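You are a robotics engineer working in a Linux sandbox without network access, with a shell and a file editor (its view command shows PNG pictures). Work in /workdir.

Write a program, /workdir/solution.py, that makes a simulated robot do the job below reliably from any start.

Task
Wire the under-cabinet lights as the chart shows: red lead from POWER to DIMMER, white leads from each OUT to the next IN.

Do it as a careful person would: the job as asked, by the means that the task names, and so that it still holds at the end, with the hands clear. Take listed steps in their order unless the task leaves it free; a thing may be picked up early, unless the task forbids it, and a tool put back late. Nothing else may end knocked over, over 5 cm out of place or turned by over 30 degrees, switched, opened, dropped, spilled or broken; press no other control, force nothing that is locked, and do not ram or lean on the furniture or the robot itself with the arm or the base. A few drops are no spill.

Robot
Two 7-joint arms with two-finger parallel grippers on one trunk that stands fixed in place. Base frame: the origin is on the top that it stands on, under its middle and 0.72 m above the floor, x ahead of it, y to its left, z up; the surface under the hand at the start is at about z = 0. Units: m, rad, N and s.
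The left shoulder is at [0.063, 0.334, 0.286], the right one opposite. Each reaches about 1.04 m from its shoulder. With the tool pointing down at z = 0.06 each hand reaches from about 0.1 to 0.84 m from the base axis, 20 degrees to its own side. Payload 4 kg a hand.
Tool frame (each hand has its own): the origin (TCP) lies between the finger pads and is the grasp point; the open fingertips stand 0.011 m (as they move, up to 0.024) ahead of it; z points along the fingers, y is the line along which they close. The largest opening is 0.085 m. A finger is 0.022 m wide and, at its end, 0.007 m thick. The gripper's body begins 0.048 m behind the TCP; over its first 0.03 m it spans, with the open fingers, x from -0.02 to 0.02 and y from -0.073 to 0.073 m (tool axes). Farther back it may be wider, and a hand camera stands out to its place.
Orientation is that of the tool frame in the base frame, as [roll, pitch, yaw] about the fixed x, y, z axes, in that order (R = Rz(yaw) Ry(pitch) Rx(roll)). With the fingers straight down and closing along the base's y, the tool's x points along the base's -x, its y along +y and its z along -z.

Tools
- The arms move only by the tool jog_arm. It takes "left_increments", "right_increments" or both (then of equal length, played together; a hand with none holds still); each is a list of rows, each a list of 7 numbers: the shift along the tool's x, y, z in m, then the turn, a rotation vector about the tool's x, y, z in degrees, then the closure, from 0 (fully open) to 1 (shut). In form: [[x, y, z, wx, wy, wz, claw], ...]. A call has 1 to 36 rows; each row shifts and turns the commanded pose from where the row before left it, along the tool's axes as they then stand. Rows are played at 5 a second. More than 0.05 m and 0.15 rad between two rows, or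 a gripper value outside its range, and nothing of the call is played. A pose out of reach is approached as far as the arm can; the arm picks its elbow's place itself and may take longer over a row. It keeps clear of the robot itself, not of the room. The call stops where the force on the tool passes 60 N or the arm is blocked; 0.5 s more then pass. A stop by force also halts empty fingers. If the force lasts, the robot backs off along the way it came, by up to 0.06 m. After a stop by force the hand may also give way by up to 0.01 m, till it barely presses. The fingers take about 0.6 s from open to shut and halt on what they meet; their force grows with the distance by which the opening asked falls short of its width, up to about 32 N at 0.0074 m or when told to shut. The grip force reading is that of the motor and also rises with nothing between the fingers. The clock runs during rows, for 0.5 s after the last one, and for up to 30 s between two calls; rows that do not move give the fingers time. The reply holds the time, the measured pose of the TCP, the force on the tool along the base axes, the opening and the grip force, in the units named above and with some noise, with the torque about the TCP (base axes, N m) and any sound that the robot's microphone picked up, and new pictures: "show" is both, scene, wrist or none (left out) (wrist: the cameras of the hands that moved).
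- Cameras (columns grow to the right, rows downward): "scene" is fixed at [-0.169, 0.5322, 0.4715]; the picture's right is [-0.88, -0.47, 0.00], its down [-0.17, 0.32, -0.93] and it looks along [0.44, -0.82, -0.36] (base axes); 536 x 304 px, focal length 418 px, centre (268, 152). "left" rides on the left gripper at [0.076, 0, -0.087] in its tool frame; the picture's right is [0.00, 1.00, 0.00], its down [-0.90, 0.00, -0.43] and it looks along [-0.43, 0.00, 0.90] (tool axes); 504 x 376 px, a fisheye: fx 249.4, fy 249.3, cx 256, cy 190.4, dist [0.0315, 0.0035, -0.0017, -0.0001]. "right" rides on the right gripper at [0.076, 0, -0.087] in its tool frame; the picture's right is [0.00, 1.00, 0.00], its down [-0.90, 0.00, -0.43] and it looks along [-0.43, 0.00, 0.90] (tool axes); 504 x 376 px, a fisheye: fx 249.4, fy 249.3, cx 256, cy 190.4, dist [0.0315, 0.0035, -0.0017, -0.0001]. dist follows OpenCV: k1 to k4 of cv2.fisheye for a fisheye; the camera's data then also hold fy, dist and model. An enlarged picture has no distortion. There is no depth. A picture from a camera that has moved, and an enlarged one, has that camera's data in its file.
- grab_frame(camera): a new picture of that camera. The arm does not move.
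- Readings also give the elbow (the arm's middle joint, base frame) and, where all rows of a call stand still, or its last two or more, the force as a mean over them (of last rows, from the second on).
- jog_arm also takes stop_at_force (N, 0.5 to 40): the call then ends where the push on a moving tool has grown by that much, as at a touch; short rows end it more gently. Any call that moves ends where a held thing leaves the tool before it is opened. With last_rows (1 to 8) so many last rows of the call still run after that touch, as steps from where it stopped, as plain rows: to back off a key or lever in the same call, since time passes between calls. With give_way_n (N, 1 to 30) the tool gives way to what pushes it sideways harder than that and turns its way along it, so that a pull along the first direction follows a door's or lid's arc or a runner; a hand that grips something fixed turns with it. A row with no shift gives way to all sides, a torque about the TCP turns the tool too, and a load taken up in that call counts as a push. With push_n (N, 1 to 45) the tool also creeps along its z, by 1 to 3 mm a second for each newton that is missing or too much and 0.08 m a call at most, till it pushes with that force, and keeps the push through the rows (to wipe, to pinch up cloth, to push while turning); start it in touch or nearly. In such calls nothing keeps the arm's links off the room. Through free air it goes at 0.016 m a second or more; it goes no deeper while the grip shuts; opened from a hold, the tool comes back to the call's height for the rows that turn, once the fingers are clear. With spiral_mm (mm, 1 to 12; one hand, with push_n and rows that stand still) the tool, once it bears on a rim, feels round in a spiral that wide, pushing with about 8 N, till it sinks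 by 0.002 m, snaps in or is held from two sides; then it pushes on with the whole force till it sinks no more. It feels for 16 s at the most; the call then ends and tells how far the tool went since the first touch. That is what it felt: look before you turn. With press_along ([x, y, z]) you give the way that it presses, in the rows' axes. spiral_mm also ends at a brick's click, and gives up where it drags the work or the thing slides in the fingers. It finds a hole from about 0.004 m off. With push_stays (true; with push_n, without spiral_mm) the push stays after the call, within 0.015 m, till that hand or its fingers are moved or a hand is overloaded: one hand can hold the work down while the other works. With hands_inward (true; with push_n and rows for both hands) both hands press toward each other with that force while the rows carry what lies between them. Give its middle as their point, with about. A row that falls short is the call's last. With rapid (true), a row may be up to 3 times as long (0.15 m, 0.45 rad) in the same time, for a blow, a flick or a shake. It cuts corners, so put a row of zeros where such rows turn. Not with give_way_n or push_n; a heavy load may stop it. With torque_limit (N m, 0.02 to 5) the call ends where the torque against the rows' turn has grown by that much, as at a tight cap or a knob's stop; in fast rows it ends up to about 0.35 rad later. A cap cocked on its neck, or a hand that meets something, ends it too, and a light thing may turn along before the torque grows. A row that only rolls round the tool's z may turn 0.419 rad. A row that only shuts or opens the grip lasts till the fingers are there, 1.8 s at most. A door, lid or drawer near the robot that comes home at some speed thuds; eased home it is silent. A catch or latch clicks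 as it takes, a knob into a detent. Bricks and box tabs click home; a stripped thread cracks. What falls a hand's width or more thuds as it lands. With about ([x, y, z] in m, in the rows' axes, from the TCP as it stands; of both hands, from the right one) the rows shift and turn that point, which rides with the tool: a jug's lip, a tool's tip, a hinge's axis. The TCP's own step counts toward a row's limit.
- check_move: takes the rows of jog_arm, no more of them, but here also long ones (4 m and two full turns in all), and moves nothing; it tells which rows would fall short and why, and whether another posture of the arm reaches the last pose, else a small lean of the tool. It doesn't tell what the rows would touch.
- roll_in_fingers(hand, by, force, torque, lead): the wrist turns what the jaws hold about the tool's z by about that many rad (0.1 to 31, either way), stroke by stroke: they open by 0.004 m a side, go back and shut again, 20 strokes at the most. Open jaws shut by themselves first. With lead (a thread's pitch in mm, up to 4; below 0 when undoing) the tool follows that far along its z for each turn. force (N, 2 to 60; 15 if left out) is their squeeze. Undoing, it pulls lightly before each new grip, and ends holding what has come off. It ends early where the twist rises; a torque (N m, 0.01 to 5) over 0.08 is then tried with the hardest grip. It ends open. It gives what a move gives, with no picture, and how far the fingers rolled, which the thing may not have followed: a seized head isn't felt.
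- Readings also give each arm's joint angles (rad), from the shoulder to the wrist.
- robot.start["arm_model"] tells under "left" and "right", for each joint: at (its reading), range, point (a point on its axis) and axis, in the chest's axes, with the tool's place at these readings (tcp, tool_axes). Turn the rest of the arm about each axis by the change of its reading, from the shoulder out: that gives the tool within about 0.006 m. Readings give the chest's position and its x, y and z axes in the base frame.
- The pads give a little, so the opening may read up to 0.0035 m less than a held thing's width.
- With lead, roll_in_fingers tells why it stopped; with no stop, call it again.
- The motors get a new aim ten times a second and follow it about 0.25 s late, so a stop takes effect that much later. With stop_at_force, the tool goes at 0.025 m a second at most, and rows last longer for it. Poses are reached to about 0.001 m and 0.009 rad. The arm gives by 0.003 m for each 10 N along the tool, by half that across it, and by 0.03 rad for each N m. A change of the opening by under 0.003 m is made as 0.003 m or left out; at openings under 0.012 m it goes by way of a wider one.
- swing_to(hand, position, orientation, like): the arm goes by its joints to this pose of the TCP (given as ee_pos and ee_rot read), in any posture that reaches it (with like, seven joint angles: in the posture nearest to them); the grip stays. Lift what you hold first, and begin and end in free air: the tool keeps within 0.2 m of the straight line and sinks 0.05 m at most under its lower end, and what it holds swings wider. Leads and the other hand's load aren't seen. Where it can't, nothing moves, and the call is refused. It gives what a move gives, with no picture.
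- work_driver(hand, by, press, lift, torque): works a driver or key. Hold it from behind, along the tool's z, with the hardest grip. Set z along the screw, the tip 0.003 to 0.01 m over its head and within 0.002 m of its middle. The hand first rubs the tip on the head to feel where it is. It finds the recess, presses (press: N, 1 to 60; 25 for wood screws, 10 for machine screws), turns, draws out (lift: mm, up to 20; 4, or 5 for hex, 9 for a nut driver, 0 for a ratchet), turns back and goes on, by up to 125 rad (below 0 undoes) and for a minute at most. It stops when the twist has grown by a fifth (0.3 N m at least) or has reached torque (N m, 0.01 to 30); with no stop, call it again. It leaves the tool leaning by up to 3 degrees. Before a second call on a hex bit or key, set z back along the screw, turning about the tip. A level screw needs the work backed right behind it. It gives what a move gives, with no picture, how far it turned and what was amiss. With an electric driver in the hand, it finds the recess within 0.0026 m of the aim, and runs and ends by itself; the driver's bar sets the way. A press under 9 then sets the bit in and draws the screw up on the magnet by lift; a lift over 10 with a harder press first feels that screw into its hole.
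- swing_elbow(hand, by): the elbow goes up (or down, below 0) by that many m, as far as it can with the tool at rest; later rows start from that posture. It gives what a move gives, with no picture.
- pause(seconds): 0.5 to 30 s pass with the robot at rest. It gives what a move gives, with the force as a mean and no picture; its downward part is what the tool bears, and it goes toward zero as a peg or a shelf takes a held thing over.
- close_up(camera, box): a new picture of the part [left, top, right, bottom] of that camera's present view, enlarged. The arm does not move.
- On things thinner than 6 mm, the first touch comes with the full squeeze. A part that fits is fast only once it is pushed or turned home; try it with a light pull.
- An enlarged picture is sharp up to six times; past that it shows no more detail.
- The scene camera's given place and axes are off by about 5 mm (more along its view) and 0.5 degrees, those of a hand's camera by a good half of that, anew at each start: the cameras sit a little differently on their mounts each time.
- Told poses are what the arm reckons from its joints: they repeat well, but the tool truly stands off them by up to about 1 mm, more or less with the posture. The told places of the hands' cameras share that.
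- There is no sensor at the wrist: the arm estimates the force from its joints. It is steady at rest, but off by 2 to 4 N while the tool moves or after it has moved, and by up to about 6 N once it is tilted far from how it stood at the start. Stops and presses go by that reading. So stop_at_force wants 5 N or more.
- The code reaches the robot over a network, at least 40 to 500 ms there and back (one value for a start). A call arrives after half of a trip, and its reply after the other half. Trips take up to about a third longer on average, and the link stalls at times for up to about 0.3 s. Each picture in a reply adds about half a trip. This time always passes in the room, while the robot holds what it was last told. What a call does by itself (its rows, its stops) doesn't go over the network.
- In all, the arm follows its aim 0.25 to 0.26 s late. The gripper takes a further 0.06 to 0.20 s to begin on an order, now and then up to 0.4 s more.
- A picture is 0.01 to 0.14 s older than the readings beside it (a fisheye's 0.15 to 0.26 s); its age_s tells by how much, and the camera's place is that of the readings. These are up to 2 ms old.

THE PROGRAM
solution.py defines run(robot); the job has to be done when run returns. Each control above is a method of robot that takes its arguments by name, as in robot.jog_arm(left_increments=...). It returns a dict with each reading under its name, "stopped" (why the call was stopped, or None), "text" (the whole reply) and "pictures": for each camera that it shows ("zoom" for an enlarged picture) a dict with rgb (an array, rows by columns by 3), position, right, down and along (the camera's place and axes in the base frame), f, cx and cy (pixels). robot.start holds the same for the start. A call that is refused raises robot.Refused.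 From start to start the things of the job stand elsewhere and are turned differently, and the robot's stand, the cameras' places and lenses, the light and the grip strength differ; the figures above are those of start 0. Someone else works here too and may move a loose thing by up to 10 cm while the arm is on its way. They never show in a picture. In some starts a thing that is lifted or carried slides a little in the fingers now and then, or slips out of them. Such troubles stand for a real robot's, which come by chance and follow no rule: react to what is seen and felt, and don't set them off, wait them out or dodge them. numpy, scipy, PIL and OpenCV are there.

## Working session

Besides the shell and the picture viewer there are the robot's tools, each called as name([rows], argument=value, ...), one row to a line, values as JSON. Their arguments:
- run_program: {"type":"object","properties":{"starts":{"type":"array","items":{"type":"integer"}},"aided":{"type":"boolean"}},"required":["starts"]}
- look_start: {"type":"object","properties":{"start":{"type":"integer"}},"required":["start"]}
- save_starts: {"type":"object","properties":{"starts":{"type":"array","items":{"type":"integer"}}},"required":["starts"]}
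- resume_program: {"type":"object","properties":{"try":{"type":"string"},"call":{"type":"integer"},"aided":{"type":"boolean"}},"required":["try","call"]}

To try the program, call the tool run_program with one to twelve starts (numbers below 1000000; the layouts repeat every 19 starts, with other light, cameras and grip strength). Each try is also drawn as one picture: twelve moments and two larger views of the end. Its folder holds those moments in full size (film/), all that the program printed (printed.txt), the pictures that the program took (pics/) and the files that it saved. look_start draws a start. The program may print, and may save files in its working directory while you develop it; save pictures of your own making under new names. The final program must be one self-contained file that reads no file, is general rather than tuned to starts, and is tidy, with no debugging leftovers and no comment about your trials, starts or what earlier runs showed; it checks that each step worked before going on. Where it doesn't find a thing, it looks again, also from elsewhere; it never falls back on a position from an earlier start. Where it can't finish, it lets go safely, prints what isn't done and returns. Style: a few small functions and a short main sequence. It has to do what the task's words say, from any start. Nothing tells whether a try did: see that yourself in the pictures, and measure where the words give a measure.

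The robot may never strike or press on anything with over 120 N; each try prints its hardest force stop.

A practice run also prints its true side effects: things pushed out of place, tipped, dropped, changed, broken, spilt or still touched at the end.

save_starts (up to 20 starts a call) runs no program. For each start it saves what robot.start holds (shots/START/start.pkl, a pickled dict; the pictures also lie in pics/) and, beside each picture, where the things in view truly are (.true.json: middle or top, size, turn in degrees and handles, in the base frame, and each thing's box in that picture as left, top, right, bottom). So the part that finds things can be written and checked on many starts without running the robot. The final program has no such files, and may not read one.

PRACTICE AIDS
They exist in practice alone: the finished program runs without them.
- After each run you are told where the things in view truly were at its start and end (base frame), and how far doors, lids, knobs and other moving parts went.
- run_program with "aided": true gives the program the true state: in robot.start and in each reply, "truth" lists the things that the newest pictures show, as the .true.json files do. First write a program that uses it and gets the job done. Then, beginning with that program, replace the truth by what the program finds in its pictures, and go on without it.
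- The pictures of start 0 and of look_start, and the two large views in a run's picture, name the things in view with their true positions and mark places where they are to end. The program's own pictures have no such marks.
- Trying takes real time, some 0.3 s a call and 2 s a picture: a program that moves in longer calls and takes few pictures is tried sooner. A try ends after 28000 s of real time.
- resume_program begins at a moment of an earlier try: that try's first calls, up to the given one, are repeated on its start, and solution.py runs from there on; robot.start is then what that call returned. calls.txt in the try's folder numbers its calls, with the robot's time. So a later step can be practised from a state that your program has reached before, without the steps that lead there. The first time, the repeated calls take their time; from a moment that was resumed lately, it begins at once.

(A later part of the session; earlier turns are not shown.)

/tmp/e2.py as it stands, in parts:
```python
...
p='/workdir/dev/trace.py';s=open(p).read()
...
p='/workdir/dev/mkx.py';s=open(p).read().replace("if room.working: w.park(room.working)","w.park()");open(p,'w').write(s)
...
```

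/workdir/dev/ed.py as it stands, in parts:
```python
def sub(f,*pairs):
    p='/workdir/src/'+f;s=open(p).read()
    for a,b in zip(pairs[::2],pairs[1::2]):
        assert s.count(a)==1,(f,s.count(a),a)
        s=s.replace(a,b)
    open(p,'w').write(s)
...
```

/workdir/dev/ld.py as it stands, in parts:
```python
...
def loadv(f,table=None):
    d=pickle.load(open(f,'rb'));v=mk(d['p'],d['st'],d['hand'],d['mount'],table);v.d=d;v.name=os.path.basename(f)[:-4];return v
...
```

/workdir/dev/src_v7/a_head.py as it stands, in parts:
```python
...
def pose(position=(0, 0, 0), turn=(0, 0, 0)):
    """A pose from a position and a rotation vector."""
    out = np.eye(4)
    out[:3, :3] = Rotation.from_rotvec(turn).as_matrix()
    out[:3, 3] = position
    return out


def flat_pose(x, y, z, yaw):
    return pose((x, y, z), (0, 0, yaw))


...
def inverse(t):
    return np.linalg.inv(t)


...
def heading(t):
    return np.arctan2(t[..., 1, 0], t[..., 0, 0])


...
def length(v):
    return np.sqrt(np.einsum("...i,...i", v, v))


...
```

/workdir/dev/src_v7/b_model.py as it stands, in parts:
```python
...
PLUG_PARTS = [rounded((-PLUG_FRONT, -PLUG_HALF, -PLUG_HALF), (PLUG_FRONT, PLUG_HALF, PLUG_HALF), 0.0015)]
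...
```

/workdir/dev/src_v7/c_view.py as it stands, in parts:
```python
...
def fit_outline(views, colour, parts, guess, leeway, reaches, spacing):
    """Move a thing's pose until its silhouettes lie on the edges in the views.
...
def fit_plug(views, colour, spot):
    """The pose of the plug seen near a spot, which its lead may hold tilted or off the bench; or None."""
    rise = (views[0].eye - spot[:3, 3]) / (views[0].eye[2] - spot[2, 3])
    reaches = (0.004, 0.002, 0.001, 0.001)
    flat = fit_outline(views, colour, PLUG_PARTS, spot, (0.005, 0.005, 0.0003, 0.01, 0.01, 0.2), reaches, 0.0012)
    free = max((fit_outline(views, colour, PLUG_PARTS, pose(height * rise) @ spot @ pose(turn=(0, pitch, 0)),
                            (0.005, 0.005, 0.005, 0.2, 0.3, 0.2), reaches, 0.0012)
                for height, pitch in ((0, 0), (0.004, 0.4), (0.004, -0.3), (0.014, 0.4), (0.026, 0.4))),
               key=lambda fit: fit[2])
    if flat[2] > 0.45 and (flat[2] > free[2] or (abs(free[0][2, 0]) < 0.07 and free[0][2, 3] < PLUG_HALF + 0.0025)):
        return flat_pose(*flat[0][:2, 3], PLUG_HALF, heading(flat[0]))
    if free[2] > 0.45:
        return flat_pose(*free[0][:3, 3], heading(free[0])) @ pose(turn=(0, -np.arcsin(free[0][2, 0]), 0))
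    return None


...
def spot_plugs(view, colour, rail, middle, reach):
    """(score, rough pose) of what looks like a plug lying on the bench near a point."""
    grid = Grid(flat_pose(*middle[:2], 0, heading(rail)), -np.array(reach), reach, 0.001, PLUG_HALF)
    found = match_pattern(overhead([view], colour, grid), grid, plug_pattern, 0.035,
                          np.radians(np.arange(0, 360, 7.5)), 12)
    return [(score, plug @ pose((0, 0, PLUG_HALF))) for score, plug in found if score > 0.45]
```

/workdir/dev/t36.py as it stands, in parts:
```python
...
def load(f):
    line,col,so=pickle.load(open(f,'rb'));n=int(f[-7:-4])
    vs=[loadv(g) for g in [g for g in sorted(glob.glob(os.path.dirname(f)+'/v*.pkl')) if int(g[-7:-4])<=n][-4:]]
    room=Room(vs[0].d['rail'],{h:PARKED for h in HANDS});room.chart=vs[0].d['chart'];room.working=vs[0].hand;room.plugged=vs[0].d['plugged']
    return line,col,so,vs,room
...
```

```bash
cd /workdir; sed -n '22,52p;60,112p' runs/046_start224/log.txt | grep -v "swing\|grab" | cut -c1-420
```

```text
   fit modules 0.9 [1.3, -2.0, -0.1, 1.5, -4.4, 10.5] z -0.1 pitch -0.3
   adjust [ 0.3278 -0.0952  0.    ] -11.39 [[0.0, -0.0, -0.0, -0.0, 0.0, 0.0], [0.0, 0.0, 0.5, -3.5, 0.2, 0.0]] resid [[-0.0, 0.1, -0.2, 1.4, -0.9, -0.1]]
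   fit modules 1.0 [5.0, 2.7, 1.2, -0.8, 4.3, -0.2] z 1.3 pitch 0.2
   adjust [ 0.3297 -0.0918  0.    ] -11.39 [[-0.0, -0.0, 0.0, -0.0, 0.0, -0.0], [-3.7, -1.1, 0.4, -3.3, 0.2, 0.0]] resid [[-0.1, 0.0, -0.1, 1.4, -1.1, -0.1], [0.2, 0.0, 0.4, -0.7, 4.3, -0.1]]
   fit modules 0.9 [-0.3, -0.3, -0.3, 1.7, -7.5, -0.9] z -0.3 pitch -0.4
   adjust [ 0.3296 -0.0917  0.    ] -11.54 [[0.0, 0.0, 0.0, -0.0, -0.0, -0.0], [-3.6, -0.4, 0.7, -0.4, -0.3, 2.9]] resid [[-0.2, 0.2, -0.7, 1.8, -4.0, -0.4], [0.3, 0.1, 0.0, 2.9, 4.7, 0.4], [-0.2, -0.0, -0.2, 1.3, -4.0, -0.4]]
   fit modules 0.89 [0.2, -2.0, 3.3, -3.6, -2.4, -3.7] z 3.3 pitch -0.1
   adjust [ 0.3296 -0.0915  0.0001] -11.65 [[-2.6, 0.1, 2.5, -1.5, -1.5, -2.1], [-3.5, -0.5, 0.6, -0.6, -0.3, 4.7]] resid [[0.3, 0.1, 0.0, 3.1, 4.7, 0.5], [-0.2, 0.0, -0.2, 1.3, -3.7, -0.3], [-0.0, -0.1, 0.2, -2.1, -0.4, -0.2]]
   fit modules 0.82 [0.6, 0.6, -0.1, -1.2, -2.3, -0.8] z 0.0 pitch -0.1
   adjust [ 0.3296 -0.0913  0.0001] -11.66 [[-2.8, 0.4, 2.5, -1.3, -2.9, -2.2], [-3.5, -0.5, 0.6, -0.7, -0.4, 5.0]] resid [[-0.2, -0.1, -0.2, 1.2, -3.8, -0.4], [-0.2, 0.1, 0.1, -0.7, -0.7, 0.2], [0.2, 0.2, -0.0, -0.9, -0.9, -0.4]]
   fit modules 0.94 [0.4, 0.9, -0.4, -1.5, -7.4, 1.1] z -0.3 pitch -0.4
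   adjust [ 0.3297 -0.0913 -0.    ] -11.56 [[-3.2, 0.8, 2.8, 1.9, -2.5, -3.4], [-3.5, -0.6, 0.8, -0.6, -0.4, 3.4]] resid [[-0.0, 0.2, -0.5, -1.1, -3.4, 0.4], [-0.2, 0.2, -0.4, 1.8, -1.3, -0.1], [0.1, 0.4, -0.3, -1.1, -4.2, 0.6]]
>> wiring_order
<< wiring_order [[red POWER OUT DIMMER IN] [white 2 OUT 3 IN] [white 1 OUT 2 IN] [white DIMMER OUT 1 IN]] cpu 0.0
53 t128 jog r 2 {} [0.5464, 0.0166, 0.0957] [0.6, 0.87, -0.03, 1.2, 0.03, 1.07, 2.17] [-1.5, -0.8, 0.6] 0.0324 
>> measure_plug right red
56 close_up right
57 t131 jog r 3 {} [0.5612, 0.0594, 0.0947] [0.65, 0.97, -0.03, 1.0, 0.03, 1.18, 2.13] [0.0, -2.3, 0.2] 0.0324 
59 close_up right
60 t133 jog r 3 {} [0.5464, 0.0165, 0.0958] [0.6, 0.87, -0.05, 1.2, 0.04, 1.07, 2.16] [0.1, -0.9, 0.7] 0.0324 
   fit plug 0.63 [-0.8, -0.6, -0.2, -3.2, 1.2, 48.6] z 6.3 pitch 0.1
   fit plug 0.8 [-1.4, -0.2, -1.9, -16.2, -12.3, 38.1] z 4.6 pitch -0.7
   fit plug 0.8 [-0.6, -0.2, -6.6, -24.1, -401.7, 36.2] z 4.6 pitch -0.1
   fit plug 0.81 [-4.7, -0.2, -4.7, -10.6, 282.5, 39.5] z 4.6 pitch -1.0
   fit plug 0.81 [-0.5, -0.1, -17.4, -23.2, -401.8, 36.0] z 4.6 pitch -0.1
   fit plug 0.52 [-0.8, -0.2, -28.1, -57.1, -107.2, 46.7] z 6.9 pitch 16.6
<< measure_plug (u0.1889 v0.1485 z0.0065 h175 p-0) cpu 0.2
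>> take [3.7 right POWER OUT side1 lean0 roll0 gap0.004 plug(u0.1889 v0.1485 z0.0065 h175 p-0)]
61 t135 jog r 4 {} [0.5455, 0.0161, 0.0405] [0.59, 0.95, -0.04, 1.25, 0.04, 0.95, 2.22] [-0.9, -0.7, 0.2] 0.0324 
62 t136 jog r 4 {'stop_at_force': 10} [0.5461, 0.0161, 0.0252] [0.6, 0.97, -0.04, 1.25, 0.04, 0.92, 2.21] [0.3, -1.2, 1.0] 0.0324 
63 t138 jog r 2 {} [0.5462, 0.0161, 0.0251] [0.6, 0.97, -0.04, 1.25, 0.04, 0.92, 2.21] [0.2, -0.9, 0.6] 0.0129 
64 t139 jog r 4 {} [0.5699, 0.0086, 0.0843] [0.56, 0.92, -0.06, 1.14, 0.05, 1.08, 2.24] [0.5, -2.1, 0.1] 0.0129 
<< take [-0.0017  0.      0.0186 -3.14    0.0007  0.0047] cpu 0.0
>> carry_lead [3.7 right POWER OUT side1 lean0 roll0 gap0.004 plug(u0.1889 v0.1485 z0.0065 h175 p-0)]
<< carry_lead None cpu 0.0
>> plug_in [3.7 right POWER OUT side1 lean0 roll0 gap0.004 plug(u0.1889 v0.1485 z0.0065 h175 p-0)]
71 t152 jog r 3 {} [0.2133, -0.0963, 0.0638] [0.96, 0.43, -0.03, 2.37, 0.04, 0.35, 0.35] [-0.5, -1.0, 0.7] 0.0131 
72 t154 jog r 4 {'stop_at_force': 10} [0.2134, -0.0959, 0.0441] [0.96, 0.49, -0.03, 2.39, 0.04, 0.26, 0.34] [0.5, -1.7, -1.0] 0.0129 
73 t155 jog r 1 {} [0.2134, -0.0956, 0.0437] [0.98, 0.5, -0.01, 2.38, 0.04, 0.28, 0.33] [0.5, -1.0, -0.2] 0.0129 
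   press from [-13.1   0.1  -0.3  -1.    9.   -7.5]
   press 77 -9.5:9 -8.5:13 -7.7:17 -7.7:2 pitch [20, 14, 10, 8] end [-7.7 -0.5 -0.1 -3.2  8.  -5.5] [-2.2 -0.9  0.2]
78 t164 jog r 3 {'push_n': 9, 'spiral_mm': 5} [0.2147, -0.0898, 0.0444] [1.03, 0.5, 0.02, 2.35, 0.06, 0.32, 0.29] [0.0, -1.8, -0.2] 0.0129 the right tool went since the first touch: [-0.0002, 0.0004, 0.0003] | stopped in row 3 (right hand): it sank and bears again, or is held from two sides; the commanded pose is now the measured one
79 t165 jog r 1 {} [0.2151, -0.0903, 0.0439] [0.98, 0.5, -0.02, 2.36, 0.05, 0.29, 0.33] [0.7, -2.7, 0.1] 0.0129 
   press from [-7.5 -0.6 -0.1 -2.2  6.  -0.5]
   press 81 -7.6:15 -7.5:2 pitch [22, 0] end [-7.5 -0.5 -0.3 -0.  -1.  -1.5] [-2.4  0.3 -0.3]
82 t169 jog r 2 {} [0.2151, -0.0906, 0.0433] [0.96, 0.5, -0.03, 2.38, 0.04, 0.26, 0.33] [-0.3, 7.2, -2.5] 0.0129 
!! plug_in the pin did not find its hole
>> give_back [3.7 right POWER OUT side1 lean0 roll0 gap0.004 plug(u0.1889 v0.1485 z0.0065 h175 p-0)]
83 t170 jog r 2 {'stop_at_force': 10} [0.2117, -0.1008, 0.0447] [0.96, 0.49, -0.03, 2.39, 0.05, 0.27, 0.34] [0.0, 1.1, -1.0] 0.0129 
<< give_back None cpu 0.0
>> let_go right
84 t171 jog r 2 {} [0.2115, -0.1011, 0.0445] [0.96, 0.49, -0.03, 2.4, 0.05, 0.27, 0.34] [-0.7, -0.1, -0.7] 0.0216 
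85 t173 jog r 4 {} [0.212, -0.1004, 0.1144] [0.93, 0.28, -0.06, 2.31, 0.03, 0.56, 0.35] [-0.5, -1.1, -0.3] 0.0216 
<< let_go None cpu 0.0
>> look_round red
```

```bash
cd /workdir && grep -n "^!!\|^<< look\|^<< best\|^>> wire\|^<< wire\|blocked\|^<< plug_in\|^<< measure\|^>> lay\|^>> give\|   line" runs/046_start211/log.txt | grep -v "look_over \[\]" | cut -c1-260 | awk '/>> wire red/{n++} n>=2' | head -40; sed -n '277,284p;505,545p' runs/046_start211/log.txt | cut -c1-250
```

```text
1018:>> wire red
1024:<< look_for_tail [] cpu 0.7
1026:!! best_plan no plug is to be seen that a hand can take to its socket
1030:<< look_for_tail [[0.32 (u-0.1100 v-0.0164 z0.0065 h75 p-0)]] cpu 0.6
1032:!! best_plan no plug is to be seen that a hand can take to its socket
1052:>> lay_anew red DIMMER IN
1063:   line 712 ['DIMMER IN'] gap 39.0 at 35 misfit 0.21 [[-30, -51, 35], [-58, -51, 41], [-81, -44, 24], [-91, -23, 5], [-102, -1, 8], [-125, -13, 22], [-137, -38, 22], [-124, -30, 4]]
1082:<< look_for_tail [[0.78 (u-0.1470 v-0.0464 z0.0065 h-7 p-0)]] cpu 0.5
1084:!! best_plan no plug is to be seen that a hand can take to its socket
1088:<< look_for_tail [[0.79 (u-0.1470 v-0.0454 z0.0065 h-7 p-0)]] cpu 0.5
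1090:!! best_plan no plug is to be seen that a hand can take to its socket
1109:>> lay_anew red DIMMER IN
1120:   line 750 ['DIMMER IN'] gap 35.6 at 15 misfit 0.17 [[-30, -50, 37], [-58, -54, 43], [-87, -53, 34], [-106, -43, 14], [-127, -27, 2], [-153, -15, 4], [-173, -24, 22], [-171, -38, 45]]
1136:<< look_for_tail [[0.76 (u-0.1550 v-0.0484 z0.0065 h-52 p-0)]] cpu 0.6
1138:!! best_plan no plug is to be seen that a hand can take to its socket
1142:<< look_for_tail [[0.79 (u-0.1570 v-0.0484 z0.0065 h-52 p-0)]] cpu 0.6
1144:!! best_plan no plug is to be seen that a hand can take to its socket
1166:>> lay_anew red DIMMER IN
1178:   line 789 ['DIMMER IN'] gap 38.8 at 14 misfit 0.2 [[-29, -52, 36], [-54, -52, 48], [-81, -51, 35], [-102, -41, 18], [-122, -25, 3], [-145, -6, 3], [-168, -7, 19], [-170, -27, 39]]
1195:<< look_for_tail [[0.66 (u-0.1600 v-0.0434 z0.0065 h-60 p-0)]] cpu 0.6
1197:!! best_plan no plug is to be seen that a hand can take to its socket
1201:<< look_for_tail [[0.64 (u-0.1610 v-0.0414 z0.0065 h-60 p-0)]] cpu 0.7
1203:!! best_plan no plug is to be seen that a hand can take to its socket
1207:<< wire False cpu 34.8
1208:>> wire white
1246:   line 827 ('1 OUT', '2 IN') gap 11.8 at 33 misfit 0.09 [[168, -51, 24], [195, -42, 26], [223, -34, 33], [253, -31, 38], [279, -43, 34], [281, -67, 24], [256, -62, 25], [243, -37, 25]]
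1249:<< wire True cpu 3.3
1250:>> wire white
1295:   line 854 ('2 OUT', '3 IN') gap 46.4 at 6 misfit 0.03 [[295, -55, 22], [304, -79, 8], [321, -103, 1], [343, -122, 5], [372, -118, 5], [384, -94, 11], [379, -66, 20], [378, -37, 25]]
1298:<< wire True cpu 3.1
1299:>> wire white
1336:   line 873 ('DIMMER OUT', '1 IN') gap 44.9 at 28 misfit 0.02 [[27, -54, 20], [41, -77, 6], [61, -99, 2], [82, -119, 5], [108, -119, 11], [121, -94, 17], [112, -65, 20], [108, -37, 25]]
1339:<< wire True cpu 3.1
<< measure_plug (u0.0513 v-0.1642 z0.0103 h-1 p29) cpu 0.2
>> best_plan
!! best_plan no plug is to be seen that a hand can take to its socket
>> look_for_tail red DIMMER IN 3
195 t444 swing l [-0.044, -0.1642, 0.116] [1.69, 0.73, -0.11, 1.45, 0.04, 1.07, -0.32] dq 0.01 [1.9, 0.2, -2.0] 0.0319 
196 t445 swing l [-0.0547, -0.1602, 0.131] [1.68, 0.73, -0.15, 1.39, 0.05, 1.17, -0.35] dq 0.02 [0.1, -0.5, -1.9] 0.0319 
197 t448 swing l [-0.0765, -0.1503, 0.1984] [1.66, 0.73, -0.28, 1.19, 0.09, 1.48, -0.42] dq 0.01 [-0.2, 0.5, -1.9] 0.0319 
199 grab_frame left
<< measure_plug (u-0.0245 v-0.1860 z0.0193 h-27 p18) cpu 0.2
>> take [3.9 left POWER OUT side1 lean5 roll0 gap0.004 plug(u-0.0245 v-0.1860 z0.0193 h-27 p18)]
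341 t792 jog l 3 {} [-0.0499, -0.1133, 0.0528] [1.7, 0.94, -0.26, 1.35, 0.24, 1.28, -0.06] [2.3, 1.9, -0.1] 0.0319 
342 t794 jog l 4 {'stop_at_force': 10} [-0.0487, -0.1064, 0.0374] [1.7, 0.96, -0.26, 1.38, 0.24, 1.24, -0.07] [0.7, -0.3, -0.9] 0.0319 
343 t795 jog l 2 {} [-0.049, -0.1066, 0.0376] [1.7, 0.95, -0.26, 1.38, 0.24, 1.24, -0.07] [1.0, -0.4, -0.5] 0.0129 
344 t797 jog l 4 {} [-0.04, -0.0849, 0.1054] [1.68, 0.81, -0.28, 1.44, 0.23, 1.33, -0.06] [2.1, 0.4, 0.4] 0.0129 
<< take [-0.0006  0.      0.0189  3.1362  0.0078 -0.1361] cpu 0.0
345 t803 swing l [0.2045, -0.1573, 0.1395] [1.54, 0.46, 0.12, 2.12, 1.3, 0.22, 0.67] dq 0.03 [0.7, -1.8, 1.2] 0.0133 
346 REFUSED swing_to {'hand': 'left', 'position': [0.1385386137000021, -0.15535993773238255, 0.13246998241086616], 'orientation': [3.0446981824888475, 0.4793860333009867, 1.4056536463654903], 'like': [1.5851430872106615, 0.4451743712370113, 0.2945723
347 REFUSED swing_to {'hand': 'left', 'position': [0.16186639658688515, -0.17464640661766445, 0.14206151295573388], 'orientation': [-3.0674835718721116, 0.5577164096607152, 1.9434790471574628], 'like': [1.5704287248071076, 0.4481162474913409, 0.24071
348 t806 swing l [0.1861, -0.1744, 0.1449] [1.56, 0.45, 0.19, 2.12, 1.51, 0.07, 0.95] dq 0.02 [1.1, -0.1, 0.0] 0.0133 
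349 t808 swing l [0.162, -0.175, 0.1412] [1.57, 0.45, 0.24, 2.13, 1.75, -0.08, 1.2] dq 0.03 [0.7, -0.6, 0.2] 0.0133 
350 t810 swing l [0.1388, -0.1554, 0.1322] [1.59, 0.45, 0.29, 2.13, 1.99, -0.23, 1.46] dq 0.05 [1.3, -2.1, -0.9] 0.0133 
351 t812 swing l [0.1223, -0.1177, 0.12] [1.6, 0.44, 0.35, 2.14, 2.22, -0.38, 1.71] dq 0.04 [0.9, -1.5, -0.8] 0.0133 
352 t814 swing l [0.1192, -0.0639, 0.1084] [1.61, 0.44, 0.4, 2.14, 2.46, -0.53, 1.96] dq 0.03 [0.6, -1.2, -1.1] 0.0133 
353 t816 swing l [0.1301, 0.0006, 0.1046] [1.63, 0.44, 0.46, 2.14, 2.7, -0.67, 2.21] dq 0.04 [2.4, -1.8, 0.1] 0.0133 
>> plug_in [3.9 left POWER OUT side1 lean5 roll0 gap0.004 plug(u-0.0245 v-0.1860 z0.0193 h-27 p18)]
354 t817 jog l 3 {} [0.1052, -0.0008, 0.064] [1.6, 0.51, 0.33, 2.21, 2.63, -0.52, 2.21] [1.7, 0.1, -0.7] 0.0133 
355 t819 jog l 4 {'stop_at_force': 10} [0.1051, -0.0005, 0.0442] [1.56, 0.56, 0.28, 2.22, 2.58, -0.46, 2.25] [1.2, -0.6, 0.1] 0.0133 
356 t820 jog l 1 {} [0.1049, -0.0006, 0.0444] [1.56, 0.56, 0.28, 2.22, 2.58, -0.46, 2.24] [1.1, -0.1, -0.3] 0.0133 
   press from [-13.4   0.4   0.    0.6   2.3   5.4]
   press 368 -5.5:2 -5.5:5 -5.6:10 -5.7:17 -5.5:21 -5.4:26 -3.5:28 -1.4:30 0.3:33 0.9:38 1.0:43 0.7:1 pitch [-4, 14, 11, 7, 11, 9, 2, 4, 7, 2, 9, 0] end [ 0.7 -0.3  0.4 -1.4 -0.7  4.6] [-0.9  0.5  1.1]
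<< plug_in None cpu 0.1
>> let_go left
369 t840 jog l 2 {} [0.1188, 0.0014, 0.0435] [1.52, 0.56, 0.27, 2.22, 2.6, -0.46, 2.27] [-1.8, 0.6, 0.4] 0.0217 
370 t842 jog l 4 {} [0.1249, 0.0012, 0.1141] [1.64, 0.39, 0.44, 2.15, 2.75, -0.69, 2.14] [3.3, -1.0, -1.2] 0.022 
<< let_go None cpu 0.0
>> press_again [3.9 left POWER OUT side1 lean5 roll0 gap0.004 plug(u-0.0245 v-0.1860 z0.0193 h-27 p18)]
371 t843 swing l [0.1302, 0.001, 0.1044] [1.63, 0.44, 0.46, 2.14, 2.7, -0.67, 2.21] dq 0.03 [1.8, -1.0, 0.9] 0.022 
372 t844 jog l 2 {} [0.1303, 0.0008, 0.1044] [1.6, 0.42, 0.42, 2.16, 2.73, -0.66, 2.18] [1.6, -0.8, 0.8] 0.022 
373 t846 jog l 3 {} [0.1049, -0.0009, 0.0644] [1.6, 0.51, 0.34, 2.2, 2.64, -0.54, 2.2] [4.2, 0.9, -2.2] 0.0217 
374 t848 jog l 5 {'stop_at_force': 10} [0.1089, -0.0005, 0.0449] [1.56, 0.56, 0.29, 2.22, 2.59, -0.46, 2.25] [2.7, 0.5, -0.6] 0.0217 
375 t849 jog l 1 {} [0.1089, -0.0005, 0.0449] [1.56, 0.56, 0.29, 2.22, 2.59, -0.46, 2.26] [2.6, 0.5, -0.8] 0.0217 
376 t851 jog l 2 {} [0.1089, -0.0005, 0.0448] [1.56, 0.56, 0.29, 2.22, 2.59, -0.46, 2.26] [3.0, 0.4, -0.2] 0.0129 
   press from [-4.5  0.1  0.1 -1.6 -1.3 -6.5]
   press 378 4.3:-0 4.4:-0 pitch [0, 0] end [ 4.4 -0.1  0.2 -1.6 -0.3 -6.5] [0.3 0.4 1. ]
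>> let_go left
379 t856 jog l 2 {} [0.1184, 0.0008, 0.0448] [1.52, 0.56, 0.28, 2.22, 2.6, -0.46, 2.28] [1.8, 0.7, 0.7] 0.0217 
380 t858 jog l 4 {} [0.1247, 0.0007, 0.1143] [1.61, 0.39, 0.41, 2.15, 2.77, -0.69, 2.13] [1.8, 0.1, -2.4] 0.022 
<< let_go None cpu 0.0
!! press_again the plug does not snap in
```

```bash
cd /workdir && grep -h "spiral_mm" runs/0[234]*/log.txt | sed 's/.*\] 0\.0[0-9]* //' | cut -c1-170 | sort | uniq -c | sort -rn | head -20; python - <<'EOF'
import glob,re
rows=[]
for f in sorted(glob.glob('runs/03[3-9]*/log.txt')+glob.glob('runs/04*/log.txt')):
    cur=None
    for l in open(f):
        if l.startswith('>> plug_in'):
            m=re.search(r' z([\d.]+) h\S+ p(-?\d+)',l);cur=(f[5:-8],float(m[1]),int(m[2]),l[11:55])
        elif cur and l.startswith('   press ') and 'from' not in l:
            rows.append((*cur,l[9:l.index('pitch')]));cur=None
print(len(rows))
for r in rows:
    if r[1]>0.0066: print(r[0],r[1],r[2],r[4][:110])
print('--- early resistance')
for r in rows:
    pts=[(float(a),int(b)) for a,b in re.findall(r'(-?[\d.]+):(-?\d+)',r[4])]
    if any(a<-6.8 and b>8 for a,b in pts): print(r[0],r[1],r[2],r[3],r[4][:110])
EOF
```

```text
      1 the right tool went since the first touch: [0.0013, -0.001, 0.0]
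      1 the right tool went since the first touch: [0.001, -0.0039, -0.0029] | stopped in row 3 (right hand): it sank and bears again, or is held from two sides; the commanded po
      1 the right tool went since the first touch: [0.0007, 0.0001, 0.0004] | stopped in row 3 (right hand): it sank and bears again, or is held from two sides; the commanded pos
      1 the right tool went since the first touch: [0.0, -0.0003, -0.0003] | stopped in row 3 (right hand): it sank and bears again, or is held from two sides; the commanded pose
      1 the right tool went since the first touch: [-0.0002, 0.0004, 0.0003] | stopped in row 3 (right hand): it sank and bears again, or is held from two sides; the commanded po
      1 the left tool went since the first touch: [0.0036, 0.0011, -0.0002]
      1 the left tool went since the first touch: [0.0031, -0.002, 0.0023] | stopped in row 3 (left hand): it sank and bears again, or is held from two sides; the commanded pose 
      1 the left tool went since the first touch: [0.002, 0.0003, 0.0017]
      1 the left tool went since the first touch: [0.0012, -0.0017, -0.0003]
      1 the left tool went since the first touch: [0.0011, 0.0006, -0.0006]
      1 the left tool went since the first touch: [0.0005, 0.0001, 0.0011]
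      1 the left tool went since the first touch: [0.0001, -0.0023, 0.0014] | heard: snap | stopped in row 3 (left hand): it sank and bears again, or is held from two sides; the 
      1 the left tool went since the first touch: [-0.0011, -0.0045, 0.0048] | stopped in row 3 (left hand): it sank and bears again, or is held from two sides; the commanded posTraceback (most recent call last):
  File "<stdin>", line 9, in <module>
ValueError: substring not found
```

```bash
cd /workdir && cat > dev/t50.py <<'EOF'
import glob,re,sys
rows=[]
for f in sorted(sum([glob.glob(f'runs/{p}*/log.txt') for p in sys.argv[1:]],[])):
    cur=None
    for l in open(f):
        if l.startswith('>> plug_in'):
            m=re.search(r' z([\d.]+) h\S+ p(-?\d+)',l);cur=(f[5:-8],float(m[1]),int(m[2]),l[11:55]) if m else None
        elif cur and l.startswith('   press ') and 'pitch' in l:
            rows.append((*cur,l[9:l.index('pitch')]));cur=None
print(len(rows))
for r in rows:
    if r[1]>0.0066: print(r[0],r[1],r[2],r[4][:100])
print('--- early resistance or no snap')
for r in rows:
    pts=[(float(a),int(b)) for a,b in re.findall(r'(-?[\d.]+):(-?\d+)',r[4])]
    if any(a<-6.8 and b>8 for a,b in pts) or '*' not in r[4]: print(r[0],r[1],r[2],r[3],r[4][:110])
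EOF
python dev/t50.py 039 040 044 045 046
```

```text
332
040_start70 0.0067 0 79 -6.5:4 -5.3:7 -2.7:9 -0.2:11* -0.3:12* -0.2:2* 
040_start70 0.0067 0 117 -6.8:9 -5.3:12 -4.4:16 -2.1:17 -0.2:20* -0.2:23* -0.1:6* 
040_start70 0.0067 0 230 -8.0:5 -7.2:7 -6.2:11 -5.6:13 -4.8:17 -2.5:16 -0.3:19* -0.3:21* -0.3:1* 
040_start70 0.0067 0 260 -6.1:5 -5.0:7 -3.0:12 -1.2:13* -0.1:15* -0.0:4* 
040_start70 0.0067 0 313 -6.2:4 -4.5:8 -2.0:8 -0.1:10* -0.2:13* -0.1:-1* 
040_start70 0.0067 0 355 -7.6:6 -6.8:9 -6.3:12 -5.5:14 -5.2:17 -4.3:19 -4.0:20 -3.6:22 0.6:22* 0.6:23* 0.6:4* 
040_start70 0.0067 0 439 -7.4:7 -6.3:10 -5.9:12 -5.0:16 -4.6:18 -0.4:17* -0.5:17* -0.4:2* 
040_start70 0.0067 0 473 -4.7:1 -3.3:4 -2.1:7 -1.1:12 0.1:13 0.6:18 1.1:21 1.6:24 4.4:25* 4.3:2* 
044_start193 0.0067 0 80 -7.8:6 -6.5:10 -5.8:12 -3.3:13 -1.1:14* -1.1:15* -1.1:-1* 
044_start193 0.0067 0 119 -7.6:8 -6.4:12 -5.5:16 -3.1:17 -0.6:18* -0.6:21* -0.5:1* 
044_start193 0.0067 0 202 -7.8:6 -6.7:7 -5.7:9 -5.4:12 -4.7:14 -4.2:17 0.2:15* 0.2:16* 0.2:2* 
044_start193 0.0067 0 237 -6.5:5 -5.8:7 -4.9:8 -4.4:10 -0.7:10* 0.3:10* 0.1:3* 
044_start193 0.0067 0 286 -6.7:4 -5.5:6 -4.7:9 -1.2:10* 0.0:11* 0.1:3* 
044_start193 0.0067 0 322 -7.2:3 -6.5:6 -5.7:8 -4.4:10 -3.9:13 -0.9:14* 0.3:15* 0.3:3* 
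044_start193 0.0067 0 379 -7.0:7 -6.0:9 -5.2:15 -4.4:18 -0.0:15* -0.0:18* -0.0:3* 
044_start193 0.0067 0 407 -6.9:7 -5.6:9 -4.1:11 -0.6:8* -0.2:9* -0.2:-1* 
045_start202 0.0094 17 367 -7.2:4 -5.5:7 -4.7:10 -1.2:10* -0.5:12* -0.5:1* 
045_start204 0.0094 12 221 -8.8:5 -7.9:7 -6.6:9 -6.5:13 -5.9:14 -5.3:17 -5.1:19 -0.9:18* -0.9:20* -1.0:1* 
045_start204 0.0068 -5 352 -8.4:5 -7.2:7 -6.6:9 -6.0:13 -2.5:11* -1.8:13* -1.5:2* 
045_start205 0.0067 1 273 -7.8:3 -6.6:6 -5.5:7 -4.7:9 -2.3:10 -0.3:12* -0.4:14* -0.4:-2* 
045_start207 0.0089 9 445 -6.5:5 -5.2:9 -4.0:14 -0.0:10* 0.2:14* 0.2:1* 
045_start207 0.0083 7 484 -7.5:5 -6.3:7 -5.7:10 -4.8:13 -4.1:17 -0.3:16* -0.2:18* -0.3:5* 
046_start211 0.0193 18 368 -5.5:2 -5.5:5 -5.6:10 -5.7:17 -5.5:21 -5.4:26 -3.5:28 -1.4:30 0.3:33 0.9:38 1.0:43 0.7:1 
046_start223 0.0085 8 352 -8.2:4 -7.0:8 -6.4:11 -5.8:14 -4.9:17 -1.1:15* -1.1:18* -1.0:3* 
046_start224 0.0074 8 813 -7.3:5 -5.7:7 -4.8:10 -1.7:9 -0.3:11* -0.3:13* -0.3:1* 
--- early resistance or no snap
039_start113 0.0065 0 [2.4 left DIMMER OUT side-1 lean-15 roll0 ga 541 -4.2:0 -2.5:3 -1.5:6 -0.3:8 0.5:11 1.3:15 1.6:18 3.6:19 3.6:-0 
039_start116 0.0063 0 [2.7 right 2 OUT side1 lean5 roll28 gap0.004 267 -5.7:7 -4.9:12 -4.4:22 -4.0:28 -3.1:35 -0.3:38 -0.3:4 
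039_start132 0.0065 0 [3.7 right 2 OUT side1 lean28 roll15 gap0.00 206 -9.6:8 -9.5:12 -9.3:17 -6.8:-4 
039_start132 0.0065 0 [2.8 right 1 OUT side1 lean0 roll-28 gap0.00 293 -7.7:12 -6.0:17 -5.0:23 -1.1:21* -1.1:25* -1.0:2* 
039_start132 0.0065 0 [2.3 left 2 IN side1 lean5 roll-15 gap0.004  336 -8.5:4 -7.7:6 -7.3:9 -6.5:11 -6.1:13 -5.5:16 -5.0:18 -4.8:19 -0.6:19* -0.6:21* -0.6:0* 
039_start132 0.0065 0 [1.5 left 1 IN side1 lean0 roll0 gap0.004 pl 418 -7.8:5 -7.1:9 -6.6:12 -5.7:15 -5.2:17 -4.6:21 -3.9:25 0.2:22* 0.2:24* 0.2:1* 
039_start38 0.0066 0 [5.1 left 1 OUT side1 lean12 roll0 gap0.004  206 -8.1:5 -7.5:9 -6.6:10 -6.3:12 -5.6:16 -5.0:19 -4.3:21 -0.3:20* -0.2:22* -0.3:3* 
039_start39 0.0066 0 [2.2 left DIMMER IN side1 lean0 roll0 gap0.0 106 -8.2:8 -7.6:13 -6.8:16 -6.1:20 -2.8:19* -1.4:22* -1.4:4* 
039_start39 0.0066 0 [3.1 left 2 IN side1 lean12 roll-28 gap0.004 319 -8.3:6 -7.5:8 -7.1:10 -6.5:13 -5.7:14 -5.4:15 -4.9:18 -4.5:20 -0.2:20* -0.2:22* -0.2:4* 
039_start39 0.0066 0 [1.4 left DIMMER OUT side1 lean0 roll0 gap0. 399 -8.7:9 -7.7:11 -6.6:15 -6.1:17 -5.3:21 -1.5:20* -1.4:22* -1.4:3* 
039_start39 0.0066 0 [1.6 left 1 IN side1 lean0 roll0 gap0.004 pl 435 -7.9:8 -7.0:10 -6.1:13 -5.6:14 -4.9:16 -1.3:19* -1.1:19* -1.1:1* 
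039_start51 0.0063 0 [3.5 right POWER OUT side1 lean0 roll0 gap0. 80 -8.2:8 -7.4:11 -6.4:15 -5.8:18 -5.2:22 -0.7:21* -0.7:23* -0.7:2* 
039_start51 0.0063 0 [3.0 right 2 OUT side1 lean28 roll0 gap0.004 232 -8.3:7 -7.4:10 -6.2:14 -5.9:16 -5.4:19 -4.7:23 -0.5:22* -0.5:25* -0.5:5* 
039_start51 0.0063 0 [1.8 right 3 IN side1 lean20 roll15 gap0.004 261 -8.7:13 -6.9:17 -6.4:20 -2.1:17* -1.9:19* -2.1:3* 
039_start51 0.0063 0 [2.4 right 1 OUT side1 lean12 roll-15 gap0.0 313 -7.0:10 -5.9:14 -4.6:16 -1.8:16* -1.0:18* -1.0:3* 
039_start97 0.0065 0 [6.7 right 1 OUT side1 lean38 roll0 gap0.004 207 -8.2:7 -7.8:11 -6.6:14 -5.7:19 -5.2:20 -1.1:20* -1.0:21* -1.1:2* 
039_start97 0.0065 0 [1.4 right 3 IN side1 lean12 roll15 gap0.004 326 -7.0:11 -5.5:15 -2.6:15* -1.6:15* -1.4:2* 
040_start135 0.0065 0 [2.2 left 1 IN side1 lean-15 roll-15 gap0.00 380 -7.9:9 -7.1:12 -6.3:13 -5.2:15 -1.7:14* -1.3:15* -1.3:5* 
040_start151 0.0065 0 [2.7 right POWER OUT side1 lean0 roll0 gap0. 118 -7.9:8 -7.1:12 -6.2:15 -5.1:18 -1.2:16* -1.1:18* -1.1:2* 
040_start151 0.0065 0 [2.8 right 1 OUT side1 lean0 roll-28 gap0.00 277 -7.0:11 -6.0:15 -2.0:15* -1.2:15* -1.1:4* 
040_start151 0.0065 0 [1.4 left 1 IN side1 lean0 roll0 gap0.004 pl 402 -8.2:7 -7.4:9 -6.9:12 -6.3:16 -5.8:19 -5.1:22 -1.2:21* -1.2:22* -1.2:3* 
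040_start57 0.0065 0 [3.5 right POWER OUT side1 lean5 roll0 gap0. 122 -9.5:8 -8.6:13 -5.7:12 -4.7:16 -0.8:14* -0.6:17* -0.6:2* 
040_start80 0.0065 0 [3.9 right POWER OUT side1 lean12 roll0 gap0 81 -8.1:8 -7.0:11 -6.5:14 -5.9:16 -5.4:20 -1.0:19* -0.9:21* -0.9:2* 
044_start190 0.0066 0 [3.0 right POWER OUT side1 lean5 roll0 gap0. 118 -8.6:10 -7.8:13 -7.8:3 
044_start191 0.0062 0 [1.6 left 1 IN side1 lean0 roll0 gap0.004 pl 440 -8.9:7 -8.0:9 -7.6:12 -6.8:15 -6.2:19 -5.7:22 -5.5:23 -0.8:22* -0.7:23* -0.8:2* 
044_start192 0.0066 0 [3.5 right POWER OUT side1 lean12 roll0 gap0 120 -7.4:9 -6.5:12 -5.5:16 -1.7:14* -1.6:16* -1.6:3* 
044_start192 0.0066 0 [6.7 right 1 OUT side1 lean38 roll0 gap0.004 209 -8.9:8 -7.9:11 -7.2:14 -6.5:17 -5.6:20 -1.9:18* -1.9:20* -1.8:-0* 
044_start192 0.0066 0 [1.4 right 3 IN side1 lean12 roll15 gap0.004 301 -7.4:9 -6.3:14 -5.4:19 -1.5:18* -0.7:19* -0.7:2* 
044_start194 0.0065 0 [3.0 left DIMMER IN side1 lean0 roll0 gap0.0 120 -8.7:7 -7.9:11 -6.8:15 -3.0:16* -2.9:18* -3.0:0* 
044_start194 0.0065 0 [1.9 left DIMMER OUT side1 lean0 roll0 gap0. 177 -8.0:8 -7.2:11 -5.1:12 -2.3:14* -2.3:15* -2.2:1* 
044_start194 0.0065 0 [1.9 left 1 OUT side1 lean0 roll0 gap0.004 p 262 -8.8:5 -7.6:7 -7.1:11 -6.7:15 -6.0:19 -1.8:17* -1.8:19* -1.7:1* 
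044_start194 0.0065 0 [2.1 left 2 IN side1 lean0 roll0 gap0.004 pl 296 -8.7:5 -7.5:7 -7.0:10 -6.3:13 -5.7:15 -1.7:14* -1.7:16* -1.8:0* 
044_start195 0.0064 0 [1.8 left 1 IN side1 lean0 roll0 gap0.004 pl 155 -8.5:6 -7.7:10 -6.5:13 -6.1:15 -5.6:17 -5.1:20 -1.5:20* -0.7:20* -0.7:2* 
044_start195 0.0064 0 [2.0 right 1 OUT side1 lean0 roll0 gap0.004  264 -8.3:6 -7.7:10 -6.5:14 -5.9:17 -5.1:21 -1.0:18* -1.0:19* -1.0:2* 
044_start198 0.0064 0 [1.4 left 1 OUT side1 lean0 roll0 gap0.004 p 332 -8.2:6 -7.4:9 -6.3:13 -5.7:17 -5.1:20 -0.6:16* -0.5:21* -0.5:-2* 
044_start199 0.0065 0 [2.7 right POWER OUT side1 lean5 roll0 gap0. 80 -8.0:6 -7.1:10 -6.2:13 -5.6:16 -4.9:20 -2.3:19* -1.6:20* -1.6:0* 
044_start199 0.0065 0 [1.3 right 2 OUT side1 lean0 roll0 gap0.004  337 -7.5:9 -6.3:11 -5.3:14 -4.5:17 -0.9:16* -0.6:17* -0.6:3* 
044_start201 0.0065 0 [4.9 right 3 IN side1 lean12 roll28 gap0.004 210 -8.5:11 -6.2:12 -5.5:21 -4.1:27 0.1:21* 0.3:27* 0.5:1* 
044_start203 0.0065 0 [1.6 left 1 IN side1 lean0 roll0 gap0.004 pl 451 -8.4:4 -7.2:9 -6.5:10 -5.9:14 -2.4:14* -1.2:16* -1.2:2* 
044_start208 0.0065 0 [3.4 right 2 OUT side1 lean28 roll15 gap0.00 232 -8.0:6 -7.1:10 -6.3:13 -5.3:18 -1.3:16* -1.3:18* -1.3:0* 
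044_start208 0.0065 0 [2.4 left 2 IN side1 lean5 roll-15 gap0.004  359 -8.3:7 -7.5:10 -7.0:13 -6.5:13 -2.1:13* -2.1:15* -2.2:4* 
045_start200 0.0064 0 [4.1 left DIMMER IN side1 lean0 roll0 gap0.0 82 -8.1:6 -7.0:9 -6.1:11 -5.8:13 -5.1:17 -4.6:19 -0.4:17* -0.4:19* -0.4:1* 
045_start200 0.0064 0 [2.4 left 2 IN side1 lean0 roll0 gap0.004 pl 324 -9.7:10 -9.7:15 -9.5:1 
045_start200 0.0057 4 [2.8 right 1 OUT side1 lean0 roll0 gap0.004  362 -9.9:9 -9.9:13 -9.9:16 -9.9:1 
045_start202 0.0055 -1 [3.0 right POWER OUT side-1 lean0 roll0 gap0 119 -8.4:8 -7.0:12 -4.1:11* -3.5:15* -3.5:2* 
045_start202 0.0065 0 [1.5 right 3 IN side1 lean0 roll-15 gap0.004 243 -9.1:5 -8.2:8 -7.0:10 -6.5:12 -6.1:14 -5.5:16 -5.3:18 -1.3:19* -1.3:20* -1.3:1* 
045_start204 0.0064 8 [3.2 left POWER OUT side-1 lean0 roll0 gap0. 148 -7.0:3 -7.0:9 -7.0:12 -6.9:18 -7.0:22 -6.9:25 -6.9:29 -6.8:30 -6.4:32 3.0:27* 3.0:0* 
045_start204 0.0065 0 [2.2 right 3 IN side1 lean5 roll-28 gap0.004 256 -8.8:4 -8.2:6 -7.1:8 -7.0:11 -6.6:14 -6.0:16 -5.8:18 -5.1:21 -1.1:19* -1.1:21* -1.0:-1* 
045_start204 0.0065 0 [0.1 right 1 OUT side1 lean5 roll0 gap0.004  321 -8.4:6 -7.7:9 -6.6:11 -6.1:13 -5.5:16 -4.8:19 -0.8:18* -0.7:20* -0.7:2* 
045_start204 0.0065 0 [1.9 right 1 IN side1 lean0 roll0 gap0.004 p 421 -8.3:6 -7.1:9 -6.1:12 -5.7:15 -1.3:13* -1.3:15* -1.3:2* 
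045_start205 0.0064 0 [1.9 left DIMMER IN side1 lean0 roll15 gap0. 171 -8.0:9 -6.8:11 -6.3:15 -5.5:18 -4.6:21 -1.2:21* -0.8:23* -0.8:2* 
045_start205 0.0064 0 [0.6 right 1 OUT side1 lean0 roll0 gap0.004  348 -8.1:5 -7.3:9 -6.2:11 -5.6:14 -5.0:19 -1.1:16* -0.8:19* -0.8:-0* 
045_start206 0.0065 0 [3.9 left DIMMER IN side1 lean0 roll15 gap0. 82 -9.0:4 -8.2:5 -7.1:9 -6.7:11 -6.2:13 -5.9:16 -2.4:15* -2.4:18* -2.4:1* 
045_start206 0.0065 0 [3.0 left POWER OUT side1 lean-15 roll15 gap 112 -10.4:5 -9.3:7 -8.6:9 -8.0:11 -7.5:14 -6.1:-3 
045_start206 0.0065 0 [1.7 left 1 IN side1 lean0 roll0 gap0.004 pl 157 -9.0:6 -8.2:9 -7.0:10 -6.5:15 -6.3:17 -5.9:20 -1.3:17* -1.3:19* -1.3:1* 
045_start206 0.0065 0 [1.8 left DIMMER OUT side1 lean0 roll0 gap0. 189 -9.1:4 -7.9:7 -7.5:9 -6.8:12 -6.3:14 -1.9:13* -1.9:15* -1.9:0* 
045_start206 0.0065 0 [1.6 left 2 IN side1 lean12 roll0 gap0.004 p 229 -8.4:6 -7.8:10 -6.4:13 -5.9:16 -5.3:19 -1.6:17* -1.6:20* -1.5:-0* 
045_start207 0.0064 0 [1.7 left 1 IN side1 lean0 roll0 gap0.004 pl 215 -7.3:9 -6.5:12 -6.1:16 -3.1:15 -1.4:17* -1.4:20* -1.4:0* 
045_start207 0.0064 0 [1.9 right DIMMER OUT side1 lean0 roll0 gap0 254 -8.8:7 -7.6:9 -7.1:13 -6.7:14 -6.0:17 -5.5:20 -1.1:18* -1.0:20* -1.1:1* 
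046_start205 0.0064 0 [3.6 right POWER OUT side1 lean0 roll0 gap0. 79 -7.9:7 -7.0:10 -6.0:13 -1.9:10* -1.9:13* -1.9:1* 
046_start205 0.0064 0 [1.3 right 2 IN side1 lean5 roll0 gap0.004 p 417 -8.6:4 -7.7:7 -7.6:11 -6.2:13 -5.9:15 -5.1:19 -0.7:17* -0.7:18* -0.7:-1* 
046_start205 0.0064 0 [1.4 right DIMMER OUT side1 lean0 roll0 gap0 456 -7.7:6 -6.9:10 -6.4:12 -5.3:17 -2.0:16* -1.4:18* -1.4:0* 
046_start205 0.0064 0 [2.2 left 1 IN side1 lean-15 roll0 gap0.004  504 -7.9:8 -7.3:11 -6.4:14 -5.4:17 -4.9:17 -0.4:17* -0.3:18* -0.4:2* 
046_start211 0.0193 18 [3.9 left POWER OUT side1 lean5 roll0 gap0.0 368 -5.5:2 -5.5:5 -5.6:10 -5.7:17 -5.5:21 -5.4:26 -3.5:28 -1.4:30 0.3:33 0.9:38 1.0:43 0.7:1 
046_start217 0.0065 0 [2.6 left POWER OUT side1 lean0 roll0 gap0.0 202 -8.4:6 -7.9:8 -7.7:11 -6.5:13 -6.1:16 -5.6:19 -5.1:22 -0.8:20* -0.7:22* -0.7:0* 
046_start217 0.0065 0 [2.6 right DIMMER OUT side1 lean5 roll0 gap0 291 -8.2:7 -7.2:11 -6.7:13 -5.6:16 -1.3:13* -1.2:16* -1.2:4* 
046_start220 0.0066 0 [2.9 right POWER OUT side1 lean0 roll0 gap0. 82 -8.6:6 -7.3:10 -6.8:14 -5.8:17 -5.2:21 -1.0:18* -1.1:19* -1.1:1* 
046_start220 0.0066 0 [2.5 right 1 OUT side1 lean12 roll-15 gap0.0 381 -8.0:9 -6.4:15 -5.6:20 -5.0:24 -1.2:24* -1.1:28* -1.1:4* 
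046_start220 0.0066 0 [2.1 left 2 IN side1 lean0 roll-15 gap0.004  420 -8.6:6 -7.7:7 -6.9:9 -6.5:12 -6.0:15 -5.6:18 -1.3:17* -0.8:18* -0.9:1* 
046_start223 0.0065 0 [2.8 right 2 OUT side1 lean0 roll-15 gap0.00 154 -9.0:6 -8.6:8 -7.5:10 -6.9:12 -6.3:15 -1.9:15* -1.9:17* -2.0:1* 
046_start223 0.0065 0 [1.7 right 3 IN side1 lean-15 roll-15 gap0.0 185 -9.2:5 -7.6:7 -7.0:9 -6.8:11 -5.9:13 -2.7:13* -1.9:14* -1.9:0* 
046_start223 0.0065 0 [1.8 right 2 IN side1 lean0 roll0 gap0.004 p 256 -8.5:8 -7.6:10 -7.1:10 -6.4:14 -5.9:17 -1.5:16* -1.4:17* -1.4:-0* 
046_start224 0.0065 0 [3.7 right POWER OUT side1 lean0 roll0 gap0. 77 -9.5:9 -8.5:13 -7.7:17 -7.7:2 
046_start224 0.0065 0 [1.6 right 1 OUT side1 lean0 roll0 gap0.004  296 -8.2:10 -7.1:11 -6.7:15 -6.0:19 -1.6:17* -1.5:19* -1.5:3* 
046_start224 0.0065 0 [4.1 right DIMMER OUT side1 lean20 roll0 gap 766 -8.8:8 -8.3:11 -7.2:16 -6.5:18 -3.2:17* -2.2:19* -2.2:2* 
```

```bash
cd /workdir && cat > dev/t51.py <<'EOF'
# refit all measure_plug pairs of the given runs; prints pose and compares with a saved baseline
exec(open('/workdir/dev/ld.py').read())
import re
from multiprocessing import Pool
def job(run):
    out={}
    vs=sorted(glob.glob(run+'/v*.pkl'),key=lambda f:int(os.path.basename(f)[1:-4]))
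    log=open(run+'/log.txt').read()
    for m in re.finditer(r'>> measure_plug (\w+) (\w+)\n(\d+) grab_frame.*?\n(\d+) close_up.*?\n.*?\n(\d+) close_up(?:.*\n   fit)+.*\n<< measure_plug \(u(\S+) v(\S+) z(\S+) h(\S+) p(\S+)\)',log):
        col=m[2];w=loadv(f'{run}/v{int(m[3]):03d}.pkl');zs=[loadv(f'{run}/v{int(m[k]):03d}.pkl',w.table) for k in (4,5)]
        rail=w.d['rail'];e=rail@flat_pose(float(m[6]),float(m[7]),0.0065,np.radians(float(m[9])))
        spots=[p for _,p in spot_plugs(w,col,rail,e[:3,3],(0.07,0.07)) if length((p-e)[:2,3])<0.025 and abs(heading(inverse(e)@p))<0.6]
        if not spots: continue
        p=fit_plug(zs,col,spots[0])
        out[os.path.basename(run),int(m[3])]=None if p is None else np.r_[1000*(inverse(rail)@p)[:3,3],np.degrees([heading(inverse(rail)@p),-np.arcsin(p[2,0])])]
    return out
runs=sorted(sum([glob.glob(f'/workdir/runs/{p}*') for p in sys.argv[2:]],[]))
with Pool(4) as P: res={k:v for o in P.map(job,runs) for k,v in o.items()}
if sys.argv[1]=='save': pickle.dump(res,open('/workdir/dev/base51.pkl','wb'));print(len(res))
else:
    b=pickle.load(open('/workdir/dev/base51.pkl','rb'));print(len(res))
    for k in res:
        if res[k] is None or b[k] is None or np.abs(res[k]-b[k]).max()>0.3: print(k,b[k] is not None and b[k].round(1),res[k] is not None and res[k].round(1))
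EOF
nproc; time OMP_NUM_THREADS=1 python dev/t51.py save 040 044 045 046
python - <<'EOF'
exec(open('/workdir/dev/ed.py').read())
sub('c_view.py',
'''spot @ pose(turn=(0, pitch, 0)),
                            (0.005, 0.005, 0.005, 0.2, 0.3, 0.2), reaches, 0.0012)
                for height, pitch in ((0, 0), (0.004, 0.4), (0.004, -0.3), (0.014, 0.4), (0.026, 0.4))),
               key=lambda fit: fit[2])
''','''XXX''')
s=open('src/c_view.py').read()
i=s.index('    free = max((fit_outline');j=s.index('XXX')+3
s=s[:i]+'''    guesses = [pose((height + 0.003 * roll) * rise) @ spot @ pose(turn=(0, pitch, 0)) @ pose(turn=(roll, 0, 0))
               for height, pitch in ((0, 0), (0.004, 0.4), (0.004, -0.3), (0.014, 0.4), (0.026, 0.4))
               for roll in (0, np.pi / 4)]
    free = max((fit_outline(views, colour, PLUG_PARTS, guess, (0.005, 0.005, 0.005, 0.2, 0.3, 0.2), reaches, 0.0012)
                for guess in guesses), key=lambda fit: fit[2] - 0.15 * abs(fit[0][2, 1]))
'''+s[j:]
open('src/c_view.py','w').write(s)
EOF
OMP_NUM_THREADS=1 python dev/t51.py cmp 040 044 045 046
```

```text
2
0
0
real	0m0.567s
user	0m0.422s
sys	0m0.055s
```

```bash
cd /workdir && grep -A8 -m1 ">> measure_plug" runs/046_start224/log.txt | cut -c1-80; sed -i 's/close_up(?:\.\*\\n   fit)+\.\*/close_up.*(?:\\n   fit.*)+/; s/Pool(4)/Pool(2)/; s/p(\\S+)\\)/p([-0-9]+)\\)/' dev/t51.py; grep -n "finditer" dev/t51.py; ls -d runs/040* | head -3
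```

```text
>> measure_plug right red
55 grab_frame right
56 close_up right
57 t131 jog r 3 {} [0.5612, 0.0594, 0.0947] [0.65, 0.97, -0.03, 1.0, 0.03, 1.18,
59 close_up right
60 t133 jog r 3 {} [0.5464, 0.0165, 0.0958] [0.6, 0.87, -0.05, 1.2, 0.04, 1.07, 
   fit plug 0.63 [-0.8, -0.6, -0.2, -3.2, 1.2, 48.6] z 6.3 pitch 0.1
   fit plug 0.8 [-1.4, -0.2, -1.9, -16.2, -12.3, 38.1] z 4.6 pitch -0.7
   fit plug 0.8 [-0.6, -0.2, -6.6, -24.1, -401.7, 36.2] z 4.6 pitch -0.1
9:    for m in re.finditer(r'>> measure_plug (\w+) (\w+)\n(\d+) grab_frame.*?\n(\d+) close_up.*?\n.*?\n(\d+) close_up.*(?:\n   fit.*)+\n<< measure_plug \(u(\S+) v(\S+) z(\S+) h(\S+) p([-0-9]+)\)',log):
runs/040_start135
runs/040_start151
runs/040_start57
```

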